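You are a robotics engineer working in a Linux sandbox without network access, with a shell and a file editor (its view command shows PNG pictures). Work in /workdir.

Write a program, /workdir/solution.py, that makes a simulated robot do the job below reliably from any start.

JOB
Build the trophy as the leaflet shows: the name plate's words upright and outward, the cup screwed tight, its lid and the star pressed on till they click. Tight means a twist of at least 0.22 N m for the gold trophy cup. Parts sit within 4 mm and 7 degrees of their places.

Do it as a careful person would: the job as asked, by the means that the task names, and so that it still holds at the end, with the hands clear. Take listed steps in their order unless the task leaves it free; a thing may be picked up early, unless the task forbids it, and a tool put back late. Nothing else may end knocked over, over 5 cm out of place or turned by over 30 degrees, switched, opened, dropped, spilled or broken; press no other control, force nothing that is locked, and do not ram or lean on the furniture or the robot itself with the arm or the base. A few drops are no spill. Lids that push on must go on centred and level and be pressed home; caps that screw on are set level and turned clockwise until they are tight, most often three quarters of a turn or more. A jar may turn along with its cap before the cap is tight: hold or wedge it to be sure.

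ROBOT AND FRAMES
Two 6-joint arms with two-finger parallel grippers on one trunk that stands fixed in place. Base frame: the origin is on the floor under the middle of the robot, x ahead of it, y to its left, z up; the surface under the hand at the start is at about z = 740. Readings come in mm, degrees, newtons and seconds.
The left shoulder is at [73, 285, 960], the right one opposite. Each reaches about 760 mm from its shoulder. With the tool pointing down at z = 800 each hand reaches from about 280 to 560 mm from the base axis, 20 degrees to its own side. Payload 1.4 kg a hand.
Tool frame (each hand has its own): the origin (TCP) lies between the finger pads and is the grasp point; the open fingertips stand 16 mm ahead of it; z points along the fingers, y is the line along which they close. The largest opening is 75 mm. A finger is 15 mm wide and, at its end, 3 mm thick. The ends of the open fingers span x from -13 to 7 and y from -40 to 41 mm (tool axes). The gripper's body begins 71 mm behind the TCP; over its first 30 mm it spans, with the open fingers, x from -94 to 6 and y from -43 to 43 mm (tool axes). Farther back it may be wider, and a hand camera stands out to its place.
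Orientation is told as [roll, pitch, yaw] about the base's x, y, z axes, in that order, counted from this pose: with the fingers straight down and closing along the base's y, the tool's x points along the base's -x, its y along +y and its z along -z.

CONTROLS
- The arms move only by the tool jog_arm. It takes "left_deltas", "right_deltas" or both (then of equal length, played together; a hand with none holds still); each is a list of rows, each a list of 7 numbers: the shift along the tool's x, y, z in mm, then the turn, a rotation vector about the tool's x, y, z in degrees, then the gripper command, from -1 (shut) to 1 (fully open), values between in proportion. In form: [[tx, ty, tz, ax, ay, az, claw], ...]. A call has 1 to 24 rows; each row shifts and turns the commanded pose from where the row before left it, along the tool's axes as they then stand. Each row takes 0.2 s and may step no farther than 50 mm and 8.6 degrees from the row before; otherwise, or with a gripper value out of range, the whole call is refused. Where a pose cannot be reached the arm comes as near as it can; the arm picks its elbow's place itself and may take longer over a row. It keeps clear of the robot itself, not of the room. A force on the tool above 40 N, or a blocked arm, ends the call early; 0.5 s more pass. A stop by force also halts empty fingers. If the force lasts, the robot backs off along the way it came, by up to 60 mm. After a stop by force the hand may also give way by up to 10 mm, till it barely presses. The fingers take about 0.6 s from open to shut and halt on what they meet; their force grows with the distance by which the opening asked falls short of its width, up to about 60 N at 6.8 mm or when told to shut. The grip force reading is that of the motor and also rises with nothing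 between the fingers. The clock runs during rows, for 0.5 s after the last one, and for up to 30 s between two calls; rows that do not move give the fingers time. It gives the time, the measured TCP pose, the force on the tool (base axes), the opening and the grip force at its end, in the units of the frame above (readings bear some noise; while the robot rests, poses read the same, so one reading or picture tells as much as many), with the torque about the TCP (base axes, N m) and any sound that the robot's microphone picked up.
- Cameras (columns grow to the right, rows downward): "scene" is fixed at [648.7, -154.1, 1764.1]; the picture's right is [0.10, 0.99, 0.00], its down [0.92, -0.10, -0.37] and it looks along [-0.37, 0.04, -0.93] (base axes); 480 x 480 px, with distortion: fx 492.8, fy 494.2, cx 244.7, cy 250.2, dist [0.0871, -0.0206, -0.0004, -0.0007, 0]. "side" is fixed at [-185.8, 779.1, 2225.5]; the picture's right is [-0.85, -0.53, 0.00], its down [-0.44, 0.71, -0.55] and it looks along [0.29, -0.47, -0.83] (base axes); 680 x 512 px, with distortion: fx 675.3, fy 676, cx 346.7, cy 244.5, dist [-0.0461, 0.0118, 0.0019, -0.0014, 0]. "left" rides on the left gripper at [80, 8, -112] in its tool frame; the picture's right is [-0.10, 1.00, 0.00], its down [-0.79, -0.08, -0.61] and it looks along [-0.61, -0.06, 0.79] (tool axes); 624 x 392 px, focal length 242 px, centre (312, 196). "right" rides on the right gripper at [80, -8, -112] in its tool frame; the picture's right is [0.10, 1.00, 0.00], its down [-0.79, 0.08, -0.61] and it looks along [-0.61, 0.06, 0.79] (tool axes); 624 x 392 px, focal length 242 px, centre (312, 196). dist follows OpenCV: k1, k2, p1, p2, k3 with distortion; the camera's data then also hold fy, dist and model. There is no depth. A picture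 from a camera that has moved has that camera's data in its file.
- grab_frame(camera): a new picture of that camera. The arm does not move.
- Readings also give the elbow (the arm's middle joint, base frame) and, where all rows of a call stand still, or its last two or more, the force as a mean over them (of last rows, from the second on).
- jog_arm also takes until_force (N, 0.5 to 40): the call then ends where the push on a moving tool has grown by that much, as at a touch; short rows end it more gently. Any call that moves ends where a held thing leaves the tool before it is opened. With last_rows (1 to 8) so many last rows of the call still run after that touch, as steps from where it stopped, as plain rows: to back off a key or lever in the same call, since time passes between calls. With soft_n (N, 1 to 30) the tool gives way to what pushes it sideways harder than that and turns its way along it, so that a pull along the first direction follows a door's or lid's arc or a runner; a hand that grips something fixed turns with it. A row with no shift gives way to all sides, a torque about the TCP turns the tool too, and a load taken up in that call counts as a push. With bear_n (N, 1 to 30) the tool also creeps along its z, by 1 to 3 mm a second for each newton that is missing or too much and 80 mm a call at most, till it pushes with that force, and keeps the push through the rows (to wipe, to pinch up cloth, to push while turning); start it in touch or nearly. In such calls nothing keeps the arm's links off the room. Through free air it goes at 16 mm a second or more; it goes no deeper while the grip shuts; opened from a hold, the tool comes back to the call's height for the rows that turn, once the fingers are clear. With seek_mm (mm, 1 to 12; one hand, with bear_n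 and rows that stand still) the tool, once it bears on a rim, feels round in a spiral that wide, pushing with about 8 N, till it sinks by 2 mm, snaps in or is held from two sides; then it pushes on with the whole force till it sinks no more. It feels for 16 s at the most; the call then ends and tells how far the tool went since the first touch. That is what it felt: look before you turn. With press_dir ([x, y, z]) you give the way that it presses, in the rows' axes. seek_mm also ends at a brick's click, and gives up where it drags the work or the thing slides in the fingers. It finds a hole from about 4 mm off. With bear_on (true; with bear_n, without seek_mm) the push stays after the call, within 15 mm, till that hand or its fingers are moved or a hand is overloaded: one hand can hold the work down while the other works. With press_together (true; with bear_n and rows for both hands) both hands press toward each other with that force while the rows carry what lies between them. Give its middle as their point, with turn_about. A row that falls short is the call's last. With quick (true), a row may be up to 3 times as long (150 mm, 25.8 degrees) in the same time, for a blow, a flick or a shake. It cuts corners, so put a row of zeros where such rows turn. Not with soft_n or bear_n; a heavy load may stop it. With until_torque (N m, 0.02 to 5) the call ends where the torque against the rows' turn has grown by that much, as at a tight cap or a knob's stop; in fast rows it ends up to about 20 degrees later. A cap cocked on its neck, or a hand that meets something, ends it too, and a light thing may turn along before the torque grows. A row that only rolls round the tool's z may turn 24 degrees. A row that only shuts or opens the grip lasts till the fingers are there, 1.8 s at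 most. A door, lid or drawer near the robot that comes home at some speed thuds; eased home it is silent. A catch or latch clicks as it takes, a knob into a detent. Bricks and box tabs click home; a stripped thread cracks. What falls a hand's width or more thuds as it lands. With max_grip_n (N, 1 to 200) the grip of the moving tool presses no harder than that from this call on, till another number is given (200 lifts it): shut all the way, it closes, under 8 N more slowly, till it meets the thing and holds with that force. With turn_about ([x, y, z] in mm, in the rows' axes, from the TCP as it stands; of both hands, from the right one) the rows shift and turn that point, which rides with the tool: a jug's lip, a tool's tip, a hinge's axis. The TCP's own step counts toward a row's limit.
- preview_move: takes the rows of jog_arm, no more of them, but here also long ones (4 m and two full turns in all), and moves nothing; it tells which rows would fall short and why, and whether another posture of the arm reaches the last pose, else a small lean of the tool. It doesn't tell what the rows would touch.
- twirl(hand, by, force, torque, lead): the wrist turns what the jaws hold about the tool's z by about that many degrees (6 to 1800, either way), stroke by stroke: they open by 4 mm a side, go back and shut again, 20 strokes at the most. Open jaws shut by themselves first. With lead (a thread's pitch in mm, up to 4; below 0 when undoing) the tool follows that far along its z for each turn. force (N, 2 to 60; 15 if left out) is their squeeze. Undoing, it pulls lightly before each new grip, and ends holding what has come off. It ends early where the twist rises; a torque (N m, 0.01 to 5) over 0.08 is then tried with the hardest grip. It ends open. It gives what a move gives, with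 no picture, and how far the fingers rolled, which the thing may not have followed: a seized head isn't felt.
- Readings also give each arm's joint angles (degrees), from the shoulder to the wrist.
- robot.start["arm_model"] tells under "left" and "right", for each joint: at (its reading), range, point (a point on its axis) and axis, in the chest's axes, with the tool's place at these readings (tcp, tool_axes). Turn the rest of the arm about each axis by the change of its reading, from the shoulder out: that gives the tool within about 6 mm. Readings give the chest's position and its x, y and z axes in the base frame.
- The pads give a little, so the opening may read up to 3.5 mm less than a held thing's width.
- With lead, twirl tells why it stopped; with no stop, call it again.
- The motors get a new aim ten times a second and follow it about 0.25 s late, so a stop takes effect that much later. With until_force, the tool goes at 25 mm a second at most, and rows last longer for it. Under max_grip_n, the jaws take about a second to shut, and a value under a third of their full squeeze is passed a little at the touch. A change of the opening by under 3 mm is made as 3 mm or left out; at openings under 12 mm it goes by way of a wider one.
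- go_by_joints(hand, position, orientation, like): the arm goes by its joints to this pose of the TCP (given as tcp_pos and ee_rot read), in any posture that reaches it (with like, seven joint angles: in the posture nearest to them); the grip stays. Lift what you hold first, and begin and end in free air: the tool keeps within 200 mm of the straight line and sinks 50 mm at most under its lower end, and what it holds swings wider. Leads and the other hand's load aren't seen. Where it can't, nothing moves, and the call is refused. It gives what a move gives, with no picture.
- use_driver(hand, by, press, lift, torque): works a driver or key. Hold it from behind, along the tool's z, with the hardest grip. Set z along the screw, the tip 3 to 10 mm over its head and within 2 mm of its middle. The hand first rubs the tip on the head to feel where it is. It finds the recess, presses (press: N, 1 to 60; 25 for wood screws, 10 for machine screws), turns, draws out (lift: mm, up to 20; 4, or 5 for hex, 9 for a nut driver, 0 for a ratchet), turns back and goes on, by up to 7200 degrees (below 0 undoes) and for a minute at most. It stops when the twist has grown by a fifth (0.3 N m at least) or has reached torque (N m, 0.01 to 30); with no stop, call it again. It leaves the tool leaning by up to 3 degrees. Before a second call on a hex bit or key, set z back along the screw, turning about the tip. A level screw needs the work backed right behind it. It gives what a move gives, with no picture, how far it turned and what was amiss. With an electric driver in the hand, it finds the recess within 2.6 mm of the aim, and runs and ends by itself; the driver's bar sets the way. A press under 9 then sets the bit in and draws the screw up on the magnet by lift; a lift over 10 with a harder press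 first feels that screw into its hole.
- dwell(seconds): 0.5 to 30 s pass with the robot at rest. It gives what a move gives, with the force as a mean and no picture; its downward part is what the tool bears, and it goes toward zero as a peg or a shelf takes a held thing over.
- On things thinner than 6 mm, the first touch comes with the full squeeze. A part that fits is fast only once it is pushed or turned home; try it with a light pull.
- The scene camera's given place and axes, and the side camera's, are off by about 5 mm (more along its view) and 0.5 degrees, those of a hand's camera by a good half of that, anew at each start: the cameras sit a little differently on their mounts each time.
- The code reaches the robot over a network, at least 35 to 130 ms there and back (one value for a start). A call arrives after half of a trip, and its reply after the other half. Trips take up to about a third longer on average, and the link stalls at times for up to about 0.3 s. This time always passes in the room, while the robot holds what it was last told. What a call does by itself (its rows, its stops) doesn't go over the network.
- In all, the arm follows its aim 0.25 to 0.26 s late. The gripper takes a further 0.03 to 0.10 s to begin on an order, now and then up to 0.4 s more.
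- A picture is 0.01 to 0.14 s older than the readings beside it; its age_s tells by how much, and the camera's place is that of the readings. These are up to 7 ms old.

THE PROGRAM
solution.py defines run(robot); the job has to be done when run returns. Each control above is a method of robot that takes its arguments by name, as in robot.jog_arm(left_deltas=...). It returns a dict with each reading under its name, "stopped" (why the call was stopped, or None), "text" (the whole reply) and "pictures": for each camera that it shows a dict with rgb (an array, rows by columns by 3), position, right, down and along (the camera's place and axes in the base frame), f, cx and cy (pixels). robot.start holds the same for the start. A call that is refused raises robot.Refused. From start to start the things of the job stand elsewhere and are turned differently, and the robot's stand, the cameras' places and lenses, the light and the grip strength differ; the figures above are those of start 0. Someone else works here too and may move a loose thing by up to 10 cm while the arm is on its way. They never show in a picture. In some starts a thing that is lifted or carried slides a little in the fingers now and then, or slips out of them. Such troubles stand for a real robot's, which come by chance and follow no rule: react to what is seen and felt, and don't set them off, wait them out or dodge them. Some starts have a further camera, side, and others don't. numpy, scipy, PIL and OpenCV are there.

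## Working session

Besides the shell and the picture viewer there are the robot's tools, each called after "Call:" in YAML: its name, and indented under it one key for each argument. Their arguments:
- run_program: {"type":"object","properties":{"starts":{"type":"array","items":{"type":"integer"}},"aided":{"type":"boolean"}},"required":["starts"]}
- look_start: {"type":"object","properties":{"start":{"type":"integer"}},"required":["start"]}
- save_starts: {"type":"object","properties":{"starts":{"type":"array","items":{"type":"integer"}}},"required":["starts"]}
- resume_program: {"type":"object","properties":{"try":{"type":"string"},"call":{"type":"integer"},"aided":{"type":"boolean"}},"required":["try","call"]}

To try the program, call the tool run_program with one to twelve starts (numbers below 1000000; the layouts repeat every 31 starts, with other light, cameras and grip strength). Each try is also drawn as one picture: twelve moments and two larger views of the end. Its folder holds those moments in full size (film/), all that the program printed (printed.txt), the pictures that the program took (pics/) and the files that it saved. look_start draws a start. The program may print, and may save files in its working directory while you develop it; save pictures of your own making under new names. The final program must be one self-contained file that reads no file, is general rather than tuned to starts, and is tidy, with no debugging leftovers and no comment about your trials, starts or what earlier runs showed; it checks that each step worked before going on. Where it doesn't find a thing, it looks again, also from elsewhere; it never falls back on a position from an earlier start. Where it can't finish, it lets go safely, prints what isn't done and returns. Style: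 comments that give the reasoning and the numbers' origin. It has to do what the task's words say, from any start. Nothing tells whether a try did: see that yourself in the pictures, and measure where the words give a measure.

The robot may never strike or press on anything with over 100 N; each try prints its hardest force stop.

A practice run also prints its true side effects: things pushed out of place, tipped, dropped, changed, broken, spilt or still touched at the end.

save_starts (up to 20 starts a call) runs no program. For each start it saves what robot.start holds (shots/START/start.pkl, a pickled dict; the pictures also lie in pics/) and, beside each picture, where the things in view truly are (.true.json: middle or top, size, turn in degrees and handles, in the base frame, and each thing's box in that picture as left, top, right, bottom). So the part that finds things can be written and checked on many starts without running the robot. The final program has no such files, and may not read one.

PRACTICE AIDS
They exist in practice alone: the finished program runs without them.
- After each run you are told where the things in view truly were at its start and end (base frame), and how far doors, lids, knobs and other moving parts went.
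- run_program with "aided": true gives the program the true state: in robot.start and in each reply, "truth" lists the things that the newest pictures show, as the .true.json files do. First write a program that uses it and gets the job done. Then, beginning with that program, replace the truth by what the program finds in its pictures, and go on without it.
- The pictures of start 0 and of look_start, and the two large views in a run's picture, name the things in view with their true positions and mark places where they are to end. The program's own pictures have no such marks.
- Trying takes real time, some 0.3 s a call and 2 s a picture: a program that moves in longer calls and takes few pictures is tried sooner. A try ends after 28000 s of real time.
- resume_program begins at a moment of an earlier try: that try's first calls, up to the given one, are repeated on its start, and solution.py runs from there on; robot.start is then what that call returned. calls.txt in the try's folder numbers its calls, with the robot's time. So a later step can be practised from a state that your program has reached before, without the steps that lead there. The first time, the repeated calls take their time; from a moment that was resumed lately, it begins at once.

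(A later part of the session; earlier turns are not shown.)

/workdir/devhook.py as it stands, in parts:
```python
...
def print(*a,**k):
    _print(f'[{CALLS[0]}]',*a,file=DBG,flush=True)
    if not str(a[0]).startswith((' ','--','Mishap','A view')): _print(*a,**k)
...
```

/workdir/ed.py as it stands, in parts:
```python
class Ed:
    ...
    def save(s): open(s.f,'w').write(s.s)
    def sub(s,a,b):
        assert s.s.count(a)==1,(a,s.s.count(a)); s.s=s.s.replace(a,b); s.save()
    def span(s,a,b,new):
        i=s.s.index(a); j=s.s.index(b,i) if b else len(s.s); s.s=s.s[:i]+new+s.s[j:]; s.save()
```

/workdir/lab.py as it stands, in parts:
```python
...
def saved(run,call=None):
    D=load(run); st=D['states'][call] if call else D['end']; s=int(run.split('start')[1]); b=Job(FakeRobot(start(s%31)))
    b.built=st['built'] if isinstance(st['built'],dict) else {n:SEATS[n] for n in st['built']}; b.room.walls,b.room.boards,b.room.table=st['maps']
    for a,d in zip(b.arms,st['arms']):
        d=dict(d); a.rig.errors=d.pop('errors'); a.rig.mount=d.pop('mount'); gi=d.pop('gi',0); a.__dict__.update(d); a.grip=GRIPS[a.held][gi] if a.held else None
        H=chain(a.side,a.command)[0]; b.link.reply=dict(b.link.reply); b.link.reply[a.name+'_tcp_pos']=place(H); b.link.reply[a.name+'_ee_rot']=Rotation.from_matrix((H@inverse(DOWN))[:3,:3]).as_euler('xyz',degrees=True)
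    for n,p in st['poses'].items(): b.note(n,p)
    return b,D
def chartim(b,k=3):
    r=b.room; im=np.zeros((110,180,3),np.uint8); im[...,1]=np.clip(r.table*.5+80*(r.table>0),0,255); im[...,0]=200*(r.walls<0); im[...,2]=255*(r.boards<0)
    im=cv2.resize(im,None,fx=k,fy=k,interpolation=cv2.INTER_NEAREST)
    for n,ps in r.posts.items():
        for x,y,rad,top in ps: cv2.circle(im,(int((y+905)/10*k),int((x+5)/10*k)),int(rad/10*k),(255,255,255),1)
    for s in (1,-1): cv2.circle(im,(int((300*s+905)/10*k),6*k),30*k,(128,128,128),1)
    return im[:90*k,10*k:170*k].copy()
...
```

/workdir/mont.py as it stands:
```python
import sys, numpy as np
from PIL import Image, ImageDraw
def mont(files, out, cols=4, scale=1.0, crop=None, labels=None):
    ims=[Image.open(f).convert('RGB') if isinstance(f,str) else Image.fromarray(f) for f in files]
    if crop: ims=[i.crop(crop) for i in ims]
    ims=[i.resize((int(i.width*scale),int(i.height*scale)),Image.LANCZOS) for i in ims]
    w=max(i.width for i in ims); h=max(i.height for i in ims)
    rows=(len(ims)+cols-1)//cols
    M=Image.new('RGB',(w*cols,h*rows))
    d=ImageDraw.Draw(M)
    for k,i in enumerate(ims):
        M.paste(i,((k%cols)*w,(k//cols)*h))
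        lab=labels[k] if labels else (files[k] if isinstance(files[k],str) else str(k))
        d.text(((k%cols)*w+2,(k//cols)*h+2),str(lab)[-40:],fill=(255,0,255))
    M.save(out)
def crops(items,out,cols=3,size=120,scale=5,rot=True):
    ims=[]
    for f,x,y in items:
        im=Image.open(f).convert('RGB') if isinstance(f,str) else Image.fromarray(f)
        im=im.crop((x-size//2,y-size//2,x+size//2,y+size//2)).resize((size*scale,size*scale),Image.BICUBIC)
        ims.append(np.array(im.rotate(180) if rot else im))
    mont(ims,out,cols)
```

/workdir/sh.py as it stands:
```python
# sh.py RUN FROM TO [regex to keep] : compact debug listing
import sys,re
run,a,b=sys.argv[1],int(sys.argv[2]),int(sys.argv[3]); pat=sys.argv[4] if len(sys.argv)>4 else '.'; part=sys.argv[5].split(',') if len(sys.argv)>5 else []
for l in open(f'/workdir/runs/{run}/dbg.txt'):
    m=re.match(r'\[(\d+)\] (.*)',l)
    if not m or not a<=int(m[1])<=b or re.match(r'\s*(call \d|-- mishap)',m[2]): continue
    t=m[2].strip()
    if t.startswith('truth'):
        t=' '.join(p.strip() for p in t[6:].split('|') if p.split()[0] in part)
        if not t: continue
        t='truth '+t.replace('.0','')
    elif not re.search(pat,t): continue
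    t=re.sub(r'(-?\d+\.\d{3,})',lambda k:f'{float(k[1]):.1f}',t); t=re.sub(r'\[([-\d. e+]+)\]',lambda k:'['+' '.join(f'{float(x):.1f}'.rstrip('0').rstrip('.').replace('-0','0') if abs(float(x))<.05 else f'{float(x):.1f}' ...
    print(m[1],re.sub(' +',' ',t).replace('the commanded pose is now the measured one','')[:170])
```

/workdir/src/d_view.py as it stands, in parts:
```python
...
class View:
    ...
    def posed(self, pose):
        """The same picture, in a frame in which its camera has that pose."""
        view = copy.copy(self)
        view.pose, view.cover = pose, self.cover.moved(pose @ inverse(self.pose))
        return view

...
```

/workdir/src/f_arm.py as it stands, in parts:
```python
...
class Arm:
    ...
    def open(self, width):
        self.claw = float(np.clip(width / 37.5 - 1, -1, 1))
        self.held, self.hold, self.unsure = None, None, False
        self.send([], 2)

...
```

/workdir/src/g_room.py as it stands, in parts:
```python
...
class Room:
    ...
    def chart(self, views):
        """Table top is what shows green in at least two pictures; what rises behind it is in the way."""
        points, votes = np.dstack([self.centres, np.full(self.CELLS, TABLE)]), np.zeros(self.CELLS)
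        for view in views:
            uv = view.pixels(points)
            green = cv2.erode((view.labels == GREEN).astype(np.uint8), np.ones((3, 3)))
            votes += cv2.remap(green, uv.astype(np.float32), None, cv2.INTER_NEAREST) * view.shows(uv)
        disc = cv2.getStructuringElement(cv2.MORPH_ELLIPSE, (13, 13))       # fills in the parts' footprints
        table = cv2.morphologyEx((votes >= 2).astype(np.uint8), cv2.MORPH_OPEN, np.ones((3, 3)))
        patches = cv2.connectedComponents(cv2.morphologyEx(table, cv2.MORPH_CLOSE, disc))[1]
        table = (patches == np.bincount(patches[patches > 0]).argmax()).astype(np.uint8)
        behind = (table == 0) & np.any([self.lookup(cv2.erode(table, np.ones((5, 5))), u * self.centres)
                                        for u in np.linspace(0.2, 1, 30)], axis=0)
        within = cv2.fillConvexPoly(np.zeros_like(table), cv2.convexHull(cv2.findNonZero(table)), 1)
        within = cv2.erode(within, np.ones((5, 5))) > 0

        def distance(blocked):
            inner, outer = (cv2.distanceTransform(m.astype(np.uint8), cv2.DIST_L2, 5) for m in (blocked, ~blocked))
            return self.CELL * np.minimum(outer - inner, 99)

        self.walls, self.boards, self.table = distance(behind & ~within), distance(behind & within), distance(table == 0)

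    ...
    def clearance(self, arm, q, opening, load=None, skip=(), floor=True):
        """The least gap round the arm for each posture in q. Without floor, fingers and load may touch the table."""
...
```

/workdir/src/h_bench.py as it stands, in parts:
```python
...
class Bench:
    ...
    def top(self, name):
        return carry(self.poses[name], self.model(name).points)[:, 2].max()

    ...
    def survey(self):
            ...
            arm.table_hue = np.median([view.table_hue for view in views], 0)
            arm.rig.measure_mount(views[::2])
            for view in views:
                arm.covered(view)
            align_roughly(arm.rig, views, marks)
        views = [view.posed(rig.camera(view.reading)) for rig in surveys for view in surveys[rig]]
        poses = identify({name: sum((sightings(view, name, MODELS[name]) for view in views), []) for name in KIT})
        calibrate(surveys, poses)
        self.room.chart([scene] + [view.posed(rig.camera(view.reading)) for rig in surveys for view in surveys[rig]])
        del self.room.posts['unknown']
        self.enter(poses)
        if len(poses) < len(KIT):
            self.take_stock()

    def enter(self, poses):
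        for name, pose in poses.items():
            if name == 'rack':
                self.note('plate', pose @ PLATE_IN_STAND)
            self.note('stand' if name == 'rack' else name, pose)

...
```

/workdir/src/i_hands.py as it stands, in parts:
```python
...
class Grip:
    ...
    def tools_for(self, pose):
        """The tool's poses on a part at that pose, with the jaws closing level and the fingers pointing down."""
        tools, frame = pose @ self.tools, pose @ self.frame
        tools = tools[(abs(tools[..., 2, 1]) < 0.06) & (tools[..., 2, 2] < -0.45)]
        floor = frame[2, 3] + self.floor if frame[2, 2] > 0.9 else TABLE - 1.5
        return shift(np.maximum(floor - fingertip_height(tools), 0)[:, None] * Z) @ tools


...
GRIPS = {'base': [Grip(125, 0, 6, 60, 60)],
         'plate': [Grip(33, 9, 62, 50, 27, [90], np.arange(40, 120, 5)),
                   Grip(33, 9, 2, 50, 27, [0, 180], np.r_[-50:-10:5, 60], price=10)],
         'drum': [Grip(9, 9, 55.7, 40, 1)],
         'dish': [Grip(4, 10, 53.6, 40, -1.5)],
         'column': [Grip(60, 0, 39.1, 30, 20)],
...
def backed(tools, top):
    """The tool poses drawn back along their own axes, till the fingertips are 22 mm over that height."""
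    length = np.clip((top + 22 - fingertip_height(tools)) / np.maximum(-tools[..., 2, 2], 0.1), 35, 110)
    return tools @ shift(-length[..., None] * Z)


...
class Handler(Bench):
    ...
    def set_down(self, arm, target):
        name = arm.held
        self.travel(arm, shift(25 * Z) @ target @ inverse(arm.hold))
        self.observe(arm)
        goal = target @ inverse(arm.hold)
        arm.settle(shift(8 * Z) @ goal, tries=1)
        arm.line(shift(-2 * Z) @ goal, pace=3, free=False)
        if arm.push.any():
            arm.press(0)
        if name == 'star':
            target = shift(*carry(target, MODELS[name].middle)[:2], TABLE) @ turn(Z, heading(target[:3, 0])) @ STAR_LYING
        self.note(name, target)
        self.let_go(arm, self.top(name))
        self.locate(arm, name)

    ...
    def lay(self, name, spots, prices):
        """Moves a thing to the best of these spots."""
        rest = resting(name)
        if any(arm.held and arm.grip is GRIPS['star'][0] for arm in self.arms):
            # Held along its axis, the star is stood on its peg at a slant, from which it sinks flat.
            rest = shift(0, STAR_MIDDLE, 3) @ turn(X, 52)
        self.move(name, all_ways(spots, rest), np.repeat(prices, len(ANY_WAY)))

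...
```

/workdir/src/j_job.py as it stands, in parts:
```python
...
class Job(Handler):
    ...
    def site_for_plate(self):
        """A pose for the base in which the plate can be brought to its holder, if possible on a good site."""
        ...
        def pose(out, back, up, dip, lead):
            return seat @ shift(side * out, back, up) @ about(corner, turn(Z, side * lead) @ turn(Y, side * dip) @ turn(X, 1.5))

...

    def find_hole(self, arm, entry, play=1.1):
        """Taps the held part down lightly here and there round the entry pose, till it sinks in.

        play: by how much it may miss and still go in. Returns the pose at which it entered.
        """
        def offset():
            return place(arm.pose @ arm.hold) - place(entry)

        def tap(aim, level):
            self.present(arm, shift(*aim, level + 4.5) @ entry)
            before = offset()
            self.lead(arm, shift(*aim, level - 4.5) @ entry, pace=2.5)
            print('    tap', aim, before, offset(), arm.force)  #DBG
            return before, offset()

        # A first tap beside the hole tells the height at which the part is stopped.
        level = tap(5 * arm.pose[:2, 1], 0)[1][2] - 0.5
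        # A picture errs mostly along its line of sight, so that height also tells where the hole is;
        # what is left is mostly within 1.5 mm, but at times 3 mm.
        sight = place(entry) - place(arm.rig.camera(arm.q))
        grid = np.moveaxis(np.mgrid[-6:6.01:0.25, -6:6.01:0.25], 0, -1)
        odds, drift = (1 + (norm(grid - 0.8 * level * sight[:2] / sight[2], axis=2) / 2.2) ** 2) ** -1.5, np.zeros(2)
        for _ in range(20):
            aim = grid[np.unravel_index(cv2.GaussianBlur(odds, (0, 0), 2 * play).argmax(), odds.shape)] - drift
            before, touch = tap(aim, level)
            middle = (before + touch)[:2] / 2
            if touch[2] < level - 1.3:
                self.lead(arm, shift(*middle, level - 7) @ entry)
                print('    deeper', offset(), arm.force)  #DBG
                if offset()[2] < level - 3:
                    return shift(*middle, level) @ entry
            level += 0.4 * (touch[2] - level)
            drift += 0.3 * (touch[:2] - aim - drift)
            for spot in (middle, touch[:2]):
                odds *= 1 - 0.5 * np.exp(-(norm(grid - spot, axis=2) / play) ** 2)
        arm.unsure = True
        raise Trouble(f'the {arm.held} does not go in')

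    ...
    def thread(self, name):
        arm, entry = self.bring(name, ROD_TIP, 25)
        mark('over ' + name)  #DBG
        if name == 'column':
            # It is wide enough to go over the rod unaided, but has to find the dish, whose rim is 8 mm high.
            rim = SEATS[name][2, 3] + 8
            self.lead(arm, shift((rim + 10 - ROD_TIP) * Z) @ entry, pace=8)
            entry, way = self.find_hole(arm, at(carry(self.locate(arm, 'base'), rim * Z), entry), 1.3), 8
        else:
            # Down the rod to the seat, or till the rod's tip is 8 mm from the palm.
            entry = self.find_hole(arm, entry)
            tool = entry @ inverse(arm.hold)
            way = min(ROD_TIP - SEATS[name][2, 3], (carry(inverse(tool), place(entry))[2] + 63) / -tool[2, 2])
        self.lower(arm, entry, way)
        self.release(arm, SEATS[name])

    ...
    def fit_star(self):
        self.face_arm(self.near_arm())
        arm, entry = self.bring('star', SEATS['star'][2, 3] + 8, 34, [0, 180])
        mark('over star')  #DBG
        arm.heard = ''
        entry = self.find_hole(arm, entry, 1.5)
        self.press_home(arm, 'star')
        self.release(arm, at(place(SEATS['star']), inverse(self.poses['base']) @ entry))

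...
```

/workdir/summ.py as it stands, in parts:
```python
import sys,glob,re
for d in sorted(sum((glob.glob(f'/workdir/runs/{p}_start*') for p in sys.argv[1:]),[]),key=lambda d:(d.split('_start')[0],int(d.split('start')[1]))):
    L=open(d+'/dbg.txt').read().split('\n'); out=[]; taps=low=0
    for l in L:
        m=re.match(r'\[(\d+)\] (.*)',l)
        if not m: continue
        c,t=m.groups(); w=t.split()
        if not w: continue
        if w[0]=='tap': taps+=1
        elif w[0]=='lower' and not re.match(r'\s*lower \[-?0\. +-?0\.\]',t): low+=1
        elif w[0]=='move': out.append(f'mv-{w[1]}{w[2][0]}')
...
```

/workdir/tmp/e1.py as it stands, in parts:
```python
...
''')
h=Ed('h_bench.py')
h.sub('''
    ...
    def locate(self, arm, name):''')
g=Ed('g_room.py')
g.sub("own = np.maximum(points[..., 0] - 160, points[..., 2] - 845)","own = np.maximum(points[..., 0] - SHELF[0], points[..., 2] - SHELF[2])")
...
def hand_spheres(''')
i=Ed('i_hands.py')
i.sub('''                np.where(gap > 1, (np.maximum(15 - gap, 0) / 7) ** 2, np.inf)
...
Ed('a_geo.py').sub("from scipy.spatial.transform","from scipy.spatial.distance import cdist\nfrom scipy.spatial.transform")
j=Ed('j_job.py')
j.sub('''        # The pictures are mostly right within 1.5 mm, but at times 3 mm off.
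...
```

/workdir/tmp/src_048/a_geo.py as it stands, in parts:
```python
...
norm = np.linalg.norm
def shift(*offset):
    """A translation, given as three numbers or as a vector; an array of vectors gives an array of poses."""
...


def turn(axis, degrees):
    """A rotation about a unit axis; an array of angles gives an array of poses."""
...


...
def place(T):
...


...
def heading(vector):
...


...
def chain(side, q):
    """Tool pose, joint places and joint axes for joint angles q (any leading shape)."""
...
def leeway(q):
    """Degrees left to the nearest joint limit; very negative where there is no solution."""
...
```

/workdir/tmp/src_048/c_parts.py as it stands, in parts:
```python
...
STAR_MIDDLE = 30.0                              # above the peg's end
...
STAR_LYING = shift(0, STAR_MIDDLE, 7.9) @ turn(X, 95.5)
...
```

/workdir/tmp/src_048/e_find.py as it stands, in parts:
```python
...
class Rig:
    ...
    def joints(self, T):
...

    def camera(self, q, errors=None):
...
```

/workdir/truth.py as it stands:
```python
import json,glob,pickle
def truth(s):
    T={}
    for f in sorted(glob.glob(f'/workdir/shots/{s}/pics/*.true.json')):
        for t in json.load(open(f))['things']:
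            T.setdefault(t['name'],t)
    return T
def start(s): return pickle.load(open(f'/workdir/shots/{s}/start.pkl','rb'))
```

Call:
run_program:
  starts: [17,18,19,20,21,22,23,24,25,26]
  aided: true

```text
start 17: the program ran to its end; ended at 199 s after 125 calls; force stops 0; side effects: none; picture: runs/050_start17/film.png
truly, at the start (base frame, mm): trophy base middle [477.0, 128.0, 824.0], turned -156.0 degrees; silver name plate middle [653.0, 97.0, 763.0], turned -85.0 degrees; white marble drum middle [557.0, -145.0, 749.0], turned 118.0 degrees; gold column dish middle [647.0, -239.0, 746.0], turned -113.0 degrees; blue column middle [434.0, -69.0, 775.0], turned 155.0 degrees; silver column top middle [356.0, -50.0, 748.0], turned 136.0 degrees; gold cup stem middle [539.0, -72.0, 754.0], turned -162.0 degrees; gold trophy cup middle [343.0, -408.0, 769.0], turned 51.0 degrees; gold cup lid middle [440.0, -358.0, 755.0], turned 145.0 degrees; red star middle [323.0, 29.0, 746.0], turned -142.0 degrees; parts stand middle [656.0, 72.0, 747.0], turned -85.0 degrees
truly, at the end (base frame, mm): trophy base middle [477.0, 128.0, 824.0], turned -156.0 degrees; silver name plate middle [653.0, 97.0, 763.0], turned -85.0 degrees; white marble drum middle [557.0, -145.0, 749.0], turned 118.0 degrees; gold column dish middle [647.0, -239.0, 746.0], turned -113.0 degrees; blue column middle [434.0, -69.0, 775.0], turned 155.0 degrees; silver column top middle [356.0, -50.0, 748.0], turned 136.0 degrees; gold cup stem middle [539.0, -72.0, 754.0], turned -162.0 degrees; gold trophy cup middle [343.0, -408.0, 769.0], turned 51.0 degrees; gold cup lid middle [440.0, -358.0, 755.0], turned 145.0 degrees; red star middle [323.0, 29.0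, 746.0], turned -142.0 degrees
experiment>attempt Trouble('too many mishaps')

start 18: the program ran to its end; ended at 1161 s after 646 calls; force stops 0; side effects: none; picture: runs/050_start18/film.png
truly, at the start (base frame, mm): trophy base middle [387.0, 2.0, 824.0], turned 148.0 degrees; silver name plate middle [559.0, 271.0, 763.0], turned -89.0 degrees; white marble drum middle [405.0, 115.0, 749.0], turned 3.0 degrees; gold column dish middle [525.0, -67.0, 746.0], turned 88.0 degrees; blue column middle [415.0, 234.0, 775.0], turned 74.0 degrees; silver column top middle [541.0, -202.0, 748.0], turned -116.0 degrees; gold cup stem middle [616.0, 64.0, 754.0], turned -27.0 degrees; gold trophy cup middle [510.0, 38.0, 769.0], turned 5.0 degrees; gold cup lid middle [437.0, -268.0, 755.0], turned 121.0 degrees; red star middle [356.0, 412.0, 746.0], turned -122.0 degrees; parts stand middle [560.0, 246.0, 747.0], turned -89.0 degrees
truly, at the end (base frame, mm): trophy base middle [301.0, -150.0, 824.0], turned 123.0 degrees; silver name plate middle [337.0, -125.0, 764.0], turned 123.0 degrees; white marble drum middle [298.0, -151.0, 779.0], turned -102.0 degrees; gold column dish middle [298.0, -151.0, 794.0], turned -1.0 degrees; blue column middle [298.0, -151.0, 827.0], turned -94.0 degrees; silver column top middle [299.0, -151.0, 864.0], turned 178.0 degrees; gold cup stem middle [299.0, -152.0, 885.0], turned 155.0 degrees; gold trophy cup middle [298.0, -151.0, 928.0], turned 69.0 degrees; gold cup lid middle [298.0, -151.0, 967.0], turned 147.0 degrees; red star middle [298.0, -151.0, 998.0], turned -54.0 degrees; parts stand middle [558.0, 246.0, 747.0], turned -89.0 degrees
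ALL DONE

start 19: the program ran to its end; ended at 1273 s after 705 calls; force stops 0; side effects: none; picture: runs/050_start19/film.png
truly, at the start (base frame, mm): trophy base middle [495.0, -37.0, 824.0], turned -39.0 degrees; silver name plate middle [570.0, 187.0, 763.0], turned -112.0 degrees; white marble drum middle [435.0, 226.0, 749.0], turned -83.0 degrees; gold column dish middle [309.0, -208.0, 746.0], turned -158.0 degrees; blue column middle [372.0, 302.0, 775.0], turned 83.0 degrees; silver column top middle [320.0, -96.0, 748.0], turned -124.0 degrees; gold cup stem middle [275.0, 34.0, 754.0], turned 49.0 degrees; gold trophy cup middle [618.0, -105.0, 769.0], turned 59.0 degrees; gold cup lid middle [485.0, -309.0, 755.0], turned -164.0 degrees; red star middle [464.0, 343.0, 746.0], turned -39.0 degrees; parts stand middle [561.0, 164.0, 747.0], turned -112.0 degrees
truly, at the end (base frame, mm): trophy base middle [311.0, 143.0, 824.0], turned 66.0 degrees; silver name plate middle [351.0, 125.0, 764.0], turned 66.0 degrees; white marble drum middle [309.0, 144.0, 779.0], turned 113.0 degrees; gold column dish middle [309.0, 144.0, 794.0], turned 84.0 degrees; blue column middle [308.0, 144.0, 827.0], turned -97.0 degrees; silver column top middle [308.0, 143.0, 864.0], turned 114.0 degrees; gold cup stem middle [308.0, 143.0, 885.0], turned -92.0 degrees; gold trophy cup middle [308.0, 144.0, 928.0], turned 106.0 degrees; gold cup lid middle [308.0, 144.0, 966.0], turned -84.0 degrees; red star middle [308.0, 144.0, 998.0], turned -116.0 degrees
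ALL DONE

start 20: the program ran to its end; ended at 1086 s after 618 calls; force stops 0; side effects: none; picture: runs/050_start20/film.png
truly, at the start (base frame, mm): trophy base middle [541.0, -21.0, 824.0], turned 174.0 degrees; silver name plate middle [424.0, 173.0, 763.0], turned -91.0 degrees; white marble drum middle [323.0, 227.0, 749.0], turned -77.0 degrees; gold column dish middle [376.0, -356.0, 746.0], turned 170.0 degrees; blue column middle [483.0, 314.0, 775.0], turned -27.0 degrees; silver column top middle [383.0, -248.0, 748.0], turned 180.0 degrees; gold cup stem middle [378.0, -31.0, 754.0], turned 2.0 degrees; gold trophy cup middle [407.0, -163.0, 769.0], turned -78.0 degrees; gold cup lid middle [502.0, -208.0, 755.0], turned 26.0 degrees; red star middle [440.0, 7.0, 746.0], turned -171.0 degrees; parts stand middle [424.0, 148.0, 747.0], turned -91.0 degrees
truly, at the end (base frame, mm): trophy base middle [302.0, -127.0, 824.0], turned 131.0 degrees; silver name plate middle [335.0, -98.0, 764.0], turned 131.0 degrees; white marble drum middle [300.0, -129.0, 779.0], turned -156.0 degrees; gold column dish middle [300.0, -128.0, 794.0], turned 162.0 degrees; blue column middle [300.0, -128.0, 827.0], turned -171.0 degrees; silver column top middle [300.0, -128.0, 864.0], turned 153.0 degrees; gold cup stem middle [300.0, -128.0, 885.0], turned -30.0 degrees; gold trophy cup middle [300.0, -129.0, 928.0], turned 29.0 degrees; gold cup lid middle [300.0, -129.0, 967.0], turned 51.0 degrees; red star middle [300.0, -129.0, 998.0], turned -48.0 degrees; parts stand middle [423.0, 148.0, 747.0], turned -91.0 degrees
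ALL DONE

start 21: the program ran to its end; ended at 1334 s after 750 calls; force stops 2, the hardest at 40 N; side effects: none; picture: runs/050_start21/film.png
truly, at the start (base frame, mm): trophy base middle [410.0, -79.0, 824.0], turned -96.0 degrees; silver name plate middle [623.0, 91.0, 763.0], turned -97.0 degrees; white marble drum middle [544.0, 210.0, 749.0], turned 159.0 degrees; gold column dish middle [548.0, -315.0, 746.0], turned -60.0 degrees; blue column middle [537.0, -49.0, 775.0], turned 159.0 degrees; silver column top middle [432.0, -342.0, 748.0], turned 148.0 degrees; gold cup stem middle [541.0, 39.0, 754.0], turned 3.0 degrees; gold trophy cup middle [598.0, -461.0, 769.0], turned 111.0 degrees; gold cup lid middle [497.0, -197.0, 755.0], turned -87.0 degrees; red star middle [636.0, -95.0, 746.0], turned -34.0 degrees; parts stand middle [621.0, 66.0, 747.0], turned -97.0 degrees
truly, at the end (base frame, mm): trophy base middle [322.0, -269.0, 824.0], turned 96.0 degrees; silver name plate middle [366.0, -264.0, 764.0], turned 96.0 degrees; white marble drum middle [319.0, -270.0, 779.0], turned -24.0 degrees; gold column dish middle [319.0, -270.0, 794.0], turned 169.0 degrees; blue column middle [319.0, -270.0, 827.0], turned 1.0 degrees; silver column top middle [318.0, -269.0, 863.0], turned 21.0 degrees; gold cup stem middle [318.0, -269.0, 885.0], turned -145.0 degrees; gold trophy cup middle [319.0, -269.0, 928.0], turned 142.0 degrees; gold cup lid middle [319.0, -269.0, 966.0], turned -95.0 degrees; red star middle [319.0, -269.0, 998.0], turned -83.0 degrees
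ALL DONE

start 22: the program ran to its end; ended at 1404 s after 794 calls; force stops 0; side effects: none; picture: runs/050_start22/film.png
truly, at the start (base frame, mm): trophy base middle [458.0, 76.0, 824.0], turned 112.0 degrees; silver name plate middle [676.0, -111.0, 763.0], turned -173.0 degrees; white marble drum middle [410.0, -73.0, 749.0], turned 65.0 degrees; gold column dish middle [275.0, -71.0, 746.0], turned -26.0 degrees; blue column middle [507.0, -245.0, 775.0], turned -147.0 degrees; silver column top middle [384.0, -412.0, 748.0], turned 143.0 degrees; gold cup stem middle [621.0, 100.0, 754.0], turned 3.0 degrees; gold trophy cup middle [251.0, -291.0, 769.0], turned 34.0 degrees; gold cup lid middle [348.0, -243.0, 755.0], turned -144.0 degrees; red star middle [555.0, -30.0, 746.0], turned -126.0 degrees; leaflet middle [635.0, -409.0, 873.0], turned -136.0 degrees; parts stand middle [651.0, -115.0, 747.0], turned -173.0 degrees
truly, at the end (base frame, mm): trophy base middle [223.0, -544.0, 824.0], turned 35.0 degrees; silver name plate middle [248.0, -581.0, 764.0], turned 35.0 degrees; white marble drum middle [221.0, -542.0, 779.0], turned -110.0 degrees; gold column dish middle [221.0, -542.0, 794.0], turned 141.0 degrees; blue column middle [221.0, -542.0, 827.0], turned 63.0 degrees; silver column top middle [221.0, -543.0, 863.0], turned 6.0 degrees; gold cup stem middle [221.0, -542.0, 885.0], turned 145.0 degrees; gold trophy cup middle [221.0, -542.0, 928.0], turned -31.0 degrees; gold cup lid middle [221.0, -542.0, 966.0], turned 148.0 degrees; red star middle [221.0, -542.0, 998.0], turned -143.0 degrees; leaflet middle [635.0, -409.0, 873.0], turned -136.0 degrees
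ALL DONE

start 23: the program ran to its end; ended at 1229 s after 678 calls; force stops 0; side effects: none; picture: runs/050_start23/film.png
truly, at the start (base frame, mm): trophy base middle [436.0, -9.0, 824.0], turned 46.0 degrees; silver name plate middle [514.0, 200.0, 763.0], turned -92.0 degrees; white marble drum middle [402.0, 153.0, 749.0], turned -134.0 degrees; gold column dish middle [633.0, -56.0, 746.0], turned -81.0 degrees; blue column middle [477.0, 299.0, 775.0], turned -23.0 degrees; silver column top middle [437.0, -230.0, 748.0], turned 62.0 degrees; gold cup stem middle [320.0, 197.0, 754.0], turned -7.0 degrees; gold trophy cup middle [306.0, -91.0, 769.0], turned 157.0 degrees; gold cup lid middle [392.0, -403.0, 755.0], turned 2.0 degrees; red star middle [617.0, -195.0, 746.0], turned -93.0 degrees; parts stand middle [513.0, 175.0, 747.0], turned -92.0 degrees
truly, at the end (base frame, mm): trophy base middle [297.0, 49.0, 824.0], turned 38.0 degrees; silver name plate middle [325.0, 14.0, 764.0], turned 38.0 degrees; white marble drum middle [296.0, 51.0, 779.0], turned 24.0 degrees; gold column dish middle [296.0, 51.0, 794.0], turned 106.0 degrees; blue column middle [296.0, 51.0, 827.0], turned 121.0 degrees; silver column top middle [295.0, 51.0, 864.0], turned -95.0 degrees; gold cup stem middle [295.0, 51.0, 886.0], turned 147.0 degrees; gold trophy cup middle [295.0, 51.0, 929.0], turned -37.0 degrees; gold cup lid middle [295.0, 51.0, 967.0], turned 70.0 degrees; red star middle [295.0, 51.0, 999.0], turned -143.0 degrees; parts stand middle [511.0, 176.0, 747.0], turned -92.0 degrees
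ALL DONE

start 24: the program ran to its end; ended at 1176 s after 667 calls; force stops 0; side effects: none; picture: runs/050_start24/film.png
truly, at the start (base frame, mm): trophy base middle [494.0, -16.0, 824.0], turned -119.0 degrees; silver name plate middle [566.0, 164.0, 763.0], turned -93.0 degrees; white marble drum middle [471.0, 122.0, 749.0], turned 126.0 degrees; gold column dish middle [372.0, -61.0, 746.0], turned -44.0 degrees; blue column middle [408.0, 228.0, 775.0], turned -96.0 degrees; silver column top middle [493.0, -284.0, 748.0], turned 34.0 degrees; gold cup stem middle [459.0, 315.0, 754.0], turned 39.0 degrees; gold trophy cup middle [619.0, -77.0, 769.0], turned 119.0 degrees; gold cup lid middle [516.0, -190.0, 755.0], turned 84.0 degrees; red star middle [345.0, -161.0, 746.0], turned 46.0 degrees; parts stand middle [565.0, 139.0, 747.0], turned -93.0 degrees
truly, at the end (base frame, mm): trophy base middle [352.0, -362.0, 824.0], turned 79.0 degrees; silver name plate middle [396.0, -370.0, 764.0], turned 79.0 degrees; white marble drum middle [350.0, -362.0, 779.0], turned -51.0 degrees; gold column dish middle [350.0, -361.0, 794.0], turned 148.0 degrees; blue column middle [351.0, -360.0, 827.0], turned 52.0 degrees; silver column top middle [350.0, -361.0, 863.0], turned -105.0 degrees; gold cup stem middle [350.0, -361.0, 885.0], turned 163.0 degrees; gold trophy cup middle [350.0, -361.0, 928.0], turned 117.0 degrees; gold cup lid middle [350.0, -361.0, 966.0], turned 57.0 degrees; red star middle [350.0, -361.0, 998.0], turned -102.0 degrees
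ALL DONE

start 25: the program ran to its end; ended at 1281 s after 734 calls; force stops 1, the hardest at 40 N; side effects: none; picture: runs/050_start25/film.png
truly, at the start (base frame, mm): trophy base middle [405.0, 18.0, 824.0], turned 56.0 degrees; silver name plate middle [599.0, 149.0, 763.0], turned -88.0 degrees; white marble drum middle [523.0, 87.0, 749.0], turned -87.0 degrees; gold column dish middle [414.0, -143.0, 746.0], turned -51.0 degrees; blue column middle [473.0, 342.0, 775.0], turned -118.0 degrees; silver column top middle [503.0, -221.0, 748.0], turned 16.0 degrees; gold cup stem middle [399.0, 211.0, 754.0], turned 32.0 degrees; gold trophy cup middle [573.0, -99.0, 769.0], turned 56.0 degrees; gold cup lid middle [614.0, -351.0, 755.0], turned 50.0 degrees; red star middle [343.0, 313.0, 746.0], turned -8.0 degrees; parts stand middle [601.0, 125.0, 747.0], turned -88.0 degrees
truly, at the end (base frame, mm): trophy base middle [366.0, -298.0, 824.0], turned 94.0 degrees; silver name plate middle [410.0, -294.0, 764.0], turned 94.0 degrees; white marble drum middle [364.0, -298.0, 779.0], turned 110.0 degrees; gold column dish middle [364.0, -298.0, 794.0], turned -164.0 degrees; blue column middle [364.0, -299.0, 827.0], turned 45.0 degrees; silver column top middle [364.0, -298.0, 863.0], turned -94.0 degrees; gold cup stem middle [363.0, -298.0, 885.0], turned -161.0 degrees; gold trophy cup middle [363.0, -298.0, 928.0], turned 91.0 degrees; gold cup lid middle [363.0, -298.0, 966.0], turned 71.0 degrees; red star middle [363.0, -298.0, 998.0], turned -85.0 degrees
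ALL DONE

start 26: the program ran to its end; ended at 1358 s after 793 calls; force stops 0; side effects: tr star is still touched; picture: runs/050_start26/film.png
truly, at the start (base frame, mm): trophy base middle [504.0, 24.0, 824.0], turned 69.0 degrees; silver name plate middle [643.0, 153.0, 763.0], turned -86.0 degrees; white marble drum middle [627.0, -74.0, 749.0], turned 137.0 degrees; gold column dish middle [588.0, -285.0, 746.0], turned 134.0 degrees; blue column middle [458.0, 239.0, 775.0], turned 123.0 degrees; silver column top middle [497.0, -308.0, 748.0], turned -97.0 degrees; gold cup stem middle [420.0, 165.0, 754.0], turned 101.0 degrees; gold trophy cup middle [501.0, -166.0, 769.0], turned 90.0 degrees; gold cup lid middle [371.0, -176.0, 755.0], turned 12.0 degrees; red star middle [430.0, -86.0, 746.0], turned -98.0 degrees; parts stand middle [645.0, 128.0, 747.0], turned -86.0 degrees
truly, at the end (base frame, mm): trophy base middle [368.0, -423.0, 824.0], turned 85.0 degrees; silver name plate middle [412.0, -427.0, 764.0], turned 85.0 degrees; white marble drum middle [365.0, -423.0, 779.0], turned 41.0 degrees; gold column dish middle [365.0, -423.0, 794.0], turned 53.0 degrees; blue column middle [365.0, -423.0, 827.0], turned -37.0 degrees; silver column top middle [365.0, -423.0, 864.0], turned 173.0 degrees; gold cup stem middle [365.0, -423.0, 885.0], turned -58.0 degrees; gold trophy cup middle [365.0, -423.0, 928.0], turned 157.0 degrees; gold cup lid middle [365.0, -423.0, 967.0], turned -43.0 degrees; red star middle [310.0, -402.0, 1035.0], turned -112.0 degrees
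experiment>attempt Trouble('too many mishaps')
```

```bash
cd /workdir && python summ.py 050 | cut -c1-230 | awk '!/^   !/{n=0} {n++} n<=4'
```

```text
050_start17 kit@55 
   !55 there is no way to bring the plate to its holder. 
   !64 there is no way to bring the plate to its holder. 
   !73 there is no way to bring the plate to its holder. 
050_start18 kit@55 mv-baser 
   !58 the base is not where it was. mv-baser name@124/1t drum@160/2t dish@197/2t mv-columnl column@250/3t top@284/2t mv-steml stem@338/2t cup@368/2t screw@511 lid@574/2t met@604 star@638/2t ALL DONE
050_start19 kit@55 mv-basel name@118/2t drum@154/3t dish@188/2t column@224/4t 
   !227 the top is not where it was. top@275/2t stem@308/3t mv-cupr cup@365/4t screw@511 mv-lidr lid@602/2t mv-starl met@654 star@697/4t ALL DONE
050_start20 kit@55 mv-baser name@107/1t drum@151/2t/5w dish@185/2t mv-columnl column@245/4t top@276/2t stem@308/2t/1w cup@338/3t screw@484 lid@542/2t met@571 star@610/3t ALL DONE
050_start21 kit@55 name@84/1t mv-baser mv-druml drum@193/10t/6w dish@233/3t column@264/3t top@296/2t/1w 
   !322 the right arm stopped: stopped in row 4 (right hand): the force on the tool passed 
   !354 the right arm stopped: stopped in row 5 (right hand): the force on the tool passed mv-stemr stem@404/7t cup@432/2t screw@578 lid@639/2t mv-starr met@690 star@742/8t ALL DONE
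050_start22 kit@55 mv-basel name@138/4t mv-baser drum@195/2t dish@231/2t column@264/2t top@295/2t mv-steml 
   !299 the stem is not where it was. mv-steml 
   !335 the fingers did not close on the stem as they should. mv-steml 
   !368 the fingers did not close on the stem as they should. mv-steml stem@443/2t cup@472/3t screw@614 lid@677/2t mv-starl 
050_start23 kit@55 mv-basel name@107/1t drum@138/2t mv-dishl 
   !141 the dish is not where it was. mv-dishl dish@209/2t column@243/3t mv-topl top@296/2t stem@327/2t cup@361/3t screw@492 mv-lidr lid@580/2t mv-starr met@627 star@670/4t ALL DONE
050_start24 kit@55 name@86/1t mv-baser drum@144/2t dish@181/2t/2w mv-columnl column@235/3t top@268/2t/2w mv-steml stem@323/2t/1w mv-cupr cup@382/4t screw@529 lid@591/2t met@620 star@659/3t ALL DONE
050_start25 kit@55 mv-basel 
   !91 the base is not where it was. name@119/1t mv-baser mv-druml drum@194/2t dish@230/2t mv-columnl column@282/2t 
   !312 the right arm stopped: stopped in row 3 (right hand): the force on the tool passed top@354/4t/2w mv-steml stem@406/2t cup@437/2t screw@582 mv-lidr lid@663/2t met@690 star@726/2t ALL DONE
050_start26 kit@55 mv-baser 
   !107 the plate is not seen on its seat. name@132/1t mv-baser drum@200/4t dish@234/2t mv-columnl column@290/3t top@321/2t stem@357/2t cup@398/5t screw@544 lid@593/3t mv-starr met@642 
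   !745 the star does not go in. 
   !752 there is no way to move the star. 
```

```bash
cd /workdir && cat > tmp/w8.py <<'E'
import sys; sys.path.insert(0,'/workdir')
from lab import *
from PIL import Image
b,D=saved('050_start17',55); P=b.poses['plate']; print(place(P),heading(P[:3,0]))
for arm in b.arms:
  for grip in GRIPS['plate']:
    tools=grip.tools_for(P); st=[tools, backed(tools,b.top('plate')), shift(20*Z)@tools]; q=arm.rig.joints(np.array(st))
    print(arm.name,grip.width,leeway(q).min(0).round(),b.room.clearance(arm,q,min(grip.width+24,75),skip=('plate','stand','other arm'),floor=False).min(0).round())
print(b.site_for_plate())
Image.fromarray(chartim(b,4)).save('tmp/o.png')
E
python tmp/w8.py; python sh.py 050_start26 628 756 'held out|pass|shut|hold star|other|tap|Mishap|bring|head' base,star,lid | cut -c1-120 | awk 'NR<=21 || NR>=30'
```

```text
[646.94  97.68 744.  ] -84.69636122001613
left 62 [29. 40. 49. 56. 58.] [-17. -19. -19. -19. -25.]
left 2 [-999. -999. -999. -999. -999. -999. -999. -999. -999. -999. -999. -999. -999. -999. -999. -999. -999. -999.] [248. 248. 248. 248. 248. 248. 248. 248. 248. 248. 248. 248. 248. 248. 248. 248. 248. 248.]
right 62 [-999. -999. -999. -999. -999.] [248. 248. 248.  19.   9.]
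right 2 [-999. -999. -999. -999. -999. -999. -999. -999. -999. -999. -999. -999. -999. -999. -999. -999. -999. -999.] [248. 248. 248. 248. 248. 248. 248. 248. 248. 248. 248. 248. 248. 248. 248. 248. 248. 248.]
None
635 shut star 21.6 [1 -0.9 4.9] [-0.1 -0.1 0.8]
637 hold star 0.75 [0.8 -0.5 -0.1] [-1.1 1.8 0.9] 21.2
639 hold star 0.76 [0.3 0 -0.4] [-0.2 0.2 0.2] 21.2
643 held out 0.75 [1.3 3.1 3.6] [0.8 -0.2 1.2]
646 held out 0.8 [1.4 0.1 0.1] [0.8 -0.1 0.4]
651 shut star 34.8 [-1.2 -0.6 -0.5] [-0.1 0.1 0]
656 hold star 0.82 [0.1 0.3 0.6] [-1 -0.6 -0.9] 34.8
656 bring star right 0.8 21 322
659 hold star 0.82 [-0.1 -0.1 0.3] [0.4 0.1 0.4] 34.8
659 head 0.8 [0.3 0 -0.7]
664 hold star 0.82 [0 0 0.1] [0 0.1 -0.1] 34.8
664 head 0.8 [0.7 0 -0.8]
668 tap [0.7 4.9] [2.4 4.8 6.4] [2.2 5.3 -0.3] [0.6 -0.9 3.5]
672 tap [0.8 0] [1.2 0 3.4] [2.2 0.4 -0.5] [-2 0.7 4.2]
676 tap [-0.4 -0.4] [0.9 0.1 3.6] [2.2 -0.8 -0.4] [-0.8 0.9 5.5]
680 tap [-1.3 0.1] [-0.9 0.4 2.7] [0.8 1 -0.4] [0.3 -0.3 5.1]
684 tap [-1.9 -1.2] [-1.2 -0.6 4.5] [-0.4 -1.6 -0.7] [-1.6 0.9 3]
688 tap [-2.7 0.7] [-2.8 0.7 4.5] [-1.7 0.1 -0.3] [-0.9 0.7 5.6]
692 tap [-0.3 -2.1] [-1.1 -1.6 3.2] [-0.7 -1.9 -0.8] [-1.9 1.2 2.9]
695 tap [-0.6 2.3] [-0.9 2.4 4] [0.2 2.4 -0.7] [-1.6 0 3.7]
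698 tap [0.9 -2.5] [1.1 -2.5 3.8] [1 -2.6 -0.5] [-1 -0.1 3.1]
733 tap [-0.1 0.4] [-0.3 -0.8 3.1] [-1.3 -0.2 -0.7] [-0.8 0.7 4.5]
737 tap [-1.4 -3.6] [-2.4 -2.7 2.7] [-0.5 -4 -0.8] [0.1 1.3 3.5]
741 tap [4.9 -0.7] [5.3 -0.9 2.8] [5.7 -1.2 -0.8] [-0.5 0.4 2.3]
745 tap [3.3 -3] [3.4 -4 3] [5.1 -4 -1] [-0.4 -0.2 4.2]
745 Mishap: the star does not go in.
746 truth base [368, -423, 824] y85 t0 lid [365, -423, 967] y-43 t0 star [370, -427, 1006] y-97 t0
752 hold star 0.81 [0.3 0.2 -0.5] [-0.4 0.6 -0.2] 34.8
752 Mishap: there is no way to move the star.
753 truth base [368, -423, 824] y85 t0 lid [365, -423, 967] y-43 t0 star [310, -400, 1039] y-113 t9
```

```bash
cd /workdir && cat > tmp/w9.py <<'E'
import sys,glob,re,numpy as np,collections
S=collections.defaultdict(list); H=collections.defaultdict(list)
vec=lambda t:[np.array(list(map(float,v.split()))) for v in re.findall(r'\[([-\d. e+]+)\]',t)]
for d in sorted(sum((glob.glob(f'/workdir/runs/{p}_start*') for p in sys.argv[1:]),[])):
    taps=[]
    for l in open(d+'/dbg.txt'):
        t=l.split('] ',1)[-1].strip(); w=t.split()
        if not w: continue
        if w[0]=='bring': part=w[1]; taps=[]
        if w[0]=='tap': taps.append(vec(t))
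        if w[0]=='deeper':
            v=vec(t)[0]
            if v[2]<taps[0][2][2]-3.2:
                hole=(v[:2]+taps[-1][2][:2])/2; k=part if part in('star','lid','column') else 'rod'
                H[k].append(np.r_[hole,taps[0][2][2]])
                for i,(a,b,c,_) in enumerate(taps[1:]): S[k].append((np.linalg.norm((b+c)[:2]/2-hole),np.linalg.norm(c[:2]-hole),np.linalg.norm(a-hole),np.linalg.norm(a-c[:2]),i==len(taps)-2))
for k in S:
    a=np.array(S[k],float); h=np.array(H[k]); print(k,len(h),'hole dist pct',np.percentile(np.linalg.norm(h[:,:2],axis=1),[50,75,90,100]).round(1),'touch-aim',np.percentile(a[:,3],[50,90]).round(1))
    for c,nm in enumerate(('middle','touch','aim')):
        e=[0,.5,1,1.5,2,2.5,3.5,9]; print('  ',nm,' '.join(f"<{hi}:{int(a[(a[:,c]>=lo)&(a[:,c]<hi),4].sum())}/{((a[:,c]>=lo)&(a[:,c]<hi)).sum()}" for lo,hi in zip(e,e[1:])))
E
python tmp/w9.py 04[6-9] 050
```

```text
rod 121 hole dist pct [0.9 1.4 2.  4.1] touch-aim [0.9 2.2]
   middle <0.5:70/72 <1:38/47 <1.5:11/30 <2:2/17 <2.5:0/14 <3.5:0/20 <9:0/42
   touch <0.5:118/119 <1:2/9 <1.5:1/11 <2:0/18 <2.5:0/21 <3.5:0/28 <9:0/36
   aim <0.5:30/33 <1:51/66 <1.5:24/41 <2:11/26 <2.5:3/13 <3.5:2/14 <9:0/48
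column 23 hole dist pct [1.5 2.  2.4 2.7] touch-aim [1.  2.2]
   middle <0.5:9/9 <1:12/15 <1.5:2/5 <2:0/7 <2.5:0/9 <3.5:0/6 <9:0/2
   touch <0.5:20/20 <1:3/5 <1.5:0/2 <2:0/2 <2.5:0/7 <3.5:0/14 <9:0/3
   aim <0.5:6/8 <1:7/12 <1.5:6/14 <2:3/8 <2.5:1/5 <3.5:0/6 <9:0/0
lid 22 hole dist pct [1.1 1.4 1.5 2. ] touch-aim [0.7 1.1]
   middle <0.5:13/13 <1:7/7 <1.5:2/3 <2:0/0 <2.5:0/0 <3.5:0/0 <9:0/0
   touch <0.5:21/21 <1:1/1 <1.5:0/1 <2:0/0 <2.5:0/0 <3.5:0/0 <9:0/0
   aim <0.5:10/11 <1:8/8 <1.5:2/2 <2:1/1 <2.5:1/1 <3.5:0/0 <9:0/0
star 16 hole dist pct [0.6 1.1 2.4 3.7] touch-aim [1.3 2.2]
   middle <0.5:4/10 <1:8/13 <1.5:3/8 <2:1/3 <2.5:0/2 <3.5:0/2 <9:0/4
   touch <0.5:16/16 <1:0/5 <1.5:0/6 <2:0/6 <2.5:0/4 <3.5:0/2 <9:0/3
   aim <0.5:3/10 <1:2/8 <1.5:4/6 <2:4/6 <2.5:2/3 <3.5:1/4 <9:0/5
```

View /workdir/tmp/o.png

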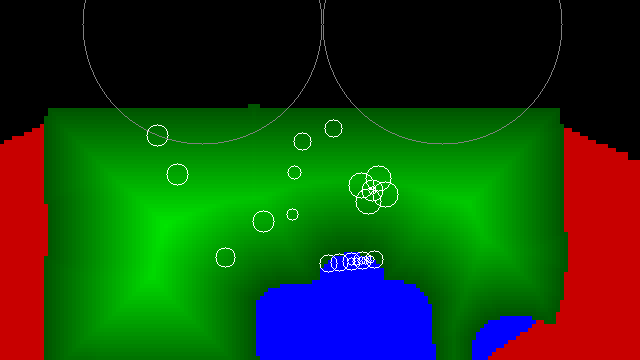

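```bash
cd /workdir && python - <<'E'
from ed import Ed
e=Ed('g_room.py')
e.sub('''        disc = cv2.getStructuringElement(cv2.MORPH_ELLIPSE, (13, 13))       # fills in the parts' footprints
''','''        for x, y, radius, _ in itertools.chain(*self.posts.values()):
            votes[norm(self.centres - [x, y], axis=2) < radius + 15] = 2
        disc = cv2.getStructuringElement(cv2.MORPH_ELLIPSE, (13, 13))       # fills in what the parts hide
''')
e=Ed('h_bench.py')
e.sub('''        self.room.chart([scene] + [view.posed(rig.camera(view.reading)) for rig in surveys for view in surveys[rig]])
        del self.room.posts['unknown']
        self.enter(poses)
''','''        del self.room.posts['unknown']
        self.enter(poses)
        self.room.chart([scene] + [view.posed(rig.camera(view.reading)) for rig in surveys for view in surveys[rig]])
''')
e=Ed('i_hands.py')
e.sub("rest = shift(0, STAR_MIDDLE, 3) @ turn(X, 52)","rest = shift(0, STAR_MIDDLE, 3) @ turn(X, 52) @ turn(Z, 180)")
e.sub("turn(Z, heading(target[:3, 0])) @ STAR_LYING","turn(Z, heading(target[:3, 2]) + 90) @ STAR_LYING")
e=Ed('j_job.py')
e.span('    def find_hole(','        def offset():','''    def find_hole(self, arm, entry):
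        """Taps the held part down lightly here and there round the entry pose, till it sinks in.

        Returns the pose at which it entered. The holes have about 1 mm of play, and the arm lands
        about as far from its aim; so each tap goes where the odds are best after the misses so far.
        """
''')
e.span('''        level = tap(5 * arm.pose''','''            before, touch = tap(aim, level)''','''        aim = 5 * arm.pose[:2, 1]
        touch = tap(aim, 0)[1]
        level, drift = touch[2] - 0.5, 0.4 * (touch[:2] - aim)
        # A picture errs mostly along its line of sight, so that height also tells where the hole is;
        # what is left is mostly within 1.5 mm, but at times 4 mm.
        sight = place(entry) - place(arm.rig.camera(arm.q))
        grid = np.moveaxis(np.mgrid[-6:6.01:0.25, -6:6.01:0.25], 0, -1)
        odds = (1 + (norm(grid - 0.6 * level * sight[:2] / sight[2], axis=2) / 1.5) ** 2) ** -2
        for _ in range(32):
            aim = grid[np.unravel_index(cv2.GaussianBlur(odds, (0, 0), 3).argmax(), odds.shape)] - drift
''')
e.sub("odds *= 1 - 0.5 * np.exp(-(norm(grid - spot, axis=2) / play) ** 2)","odds *= 1 - 0.65 * np.exp(-norm(grid - spot, axis=2) ** 2)")
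e.sub("rim * Z), entry), 1.3), 8","rim * Z), entry)), 8")
e.sub("self.find_hole(arm, entry, 1.5)","self.find_hole(arm, entry)")
E
python sh.py 050_start21 296 356 'shut|hold|tap|lower|Mishap|bring|deeper|>|sight' stem | cut -c1-130 | grep -v "sight [^sb]" | head -24; python sh.py 050_start25 282 313 'shut|hold|tap|lower|Mishap|bring|deeper|>' top | cut -c1-130
```

```text
296 sight base 0.75 0.64 [0.2 -0.1 -0.7] [0.2 0.1 0]
296 bring stem right 2.2 25 280
299 sight stem 0.92 0.93 [-1.3 0.5 0.4] [0 0 0]
303 shut stem 21.8 [-1.8 -1.2 -5.2] [0 0.4 -0.1]
305 hold stem 0.88 [-0.1 0.2 0] [-0.1 0.1 0] 21.8
308 hold stem 0.85 [0 0 0.1] [0 0.2 0] 21.8
308 sight base 0.74 0.68 [-1.3 -1.3 2.9] [0 0.3 0.8]
311 hold stem 0.86 [0 0 0] [0 0 0] 21.8
311 sight base 0.78 0.73 [0.5 0.5 3.2] [0 0.3 0.3]
315 tap [-1.3 4.8] [-1.9 4.6 3.7] [-1 5.5 -0.8] [-0.6 0.9 0]
318 tap [1.5 0.5] [0.9 0.3 3.1] [0.7 -0.5 -6.2] [-1.1 0 -0.1]
319 deeper [0.5 -0.5 -7.5] [-0.1 0.7 0.6]
320 lower [0 0] 13.2 [-0.3 -0.4 -13.7] [-0.4 0.5 0.3]
322 Mishap: the right arm stopped: stopped in row 4 (right hand): the force on the tool passed its limit at 40 N (the readings are
322 thread>lower>lead>line>_traced>follow>send
323 truth stem [336, -243, 905] y-9 t1
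330 sight base 0.73 0.64 [3.5 -3.5 2.5] [0.1 0.1 -0.3]
330 sight star 0.84 0.7 [2.7 -1.3 0.2] [0 0 2.4]
330 sight stand 0.97 0.77 [0.8 -1.1 0] [0 0 0.2]
332 bring stem right 1.0 25 282
335 hold stem 0.88 [0.5 -0.1 -0.9] [0 2.3 0] 21.6
335 sight base 0.76 0.7 [-3.7 3.5 2.7] [0 0.4 0.1]
339 hold stem 0.87 [0.1 0 -0.1] [0 0.2 0] 21.6
339 sight base 0.76 0.72 [-0.2 -0.5 3.2] [-0.1 0.3 0.1]
282 bring top right 0.0 0 301
291 shut top 47.0 [-1.1 0.1 0.6] [0.1 0 -0.2]
293 hold top 0.85 [-0.5 0.1 -0.2] [0 0.4 0] 47.0
295 hold top 0.79 [-0.2 0.1 0.4] [0 -0.2 0] 47.0
299 hold top 0.8 [0 0 0.1] [0 0 0] 47.0
303 tap [0.1 5] [-0.1 5.2 5] [2.4 5.8 2] [1.4 0.1 1.1]
307 tap [-0.8 0] [-1.6 0.2 6] [-0.6 -0.6 -2.6] [0.6 0.1 0.5]
308 deeper [-0.7 -0.5 -4.5] [3 -0.2 2.2]
309 lower [0 0] 13.0 [-0.1 -0.3 -13.5] [0.3 -0.5 0.7]
310 lower [0 0] 27.1 [1.4 -0.3 -18.4] [0.4 -0.4 9.9]
312 Mishap: the right arm stopped: stopped in row 3 (right hand): the force on the tool passed its limit at 40 N (the readings are
312 thread>lower>lead>line>_traced>follow>send
313 truth top [362, -290, 895] y1 t1
```

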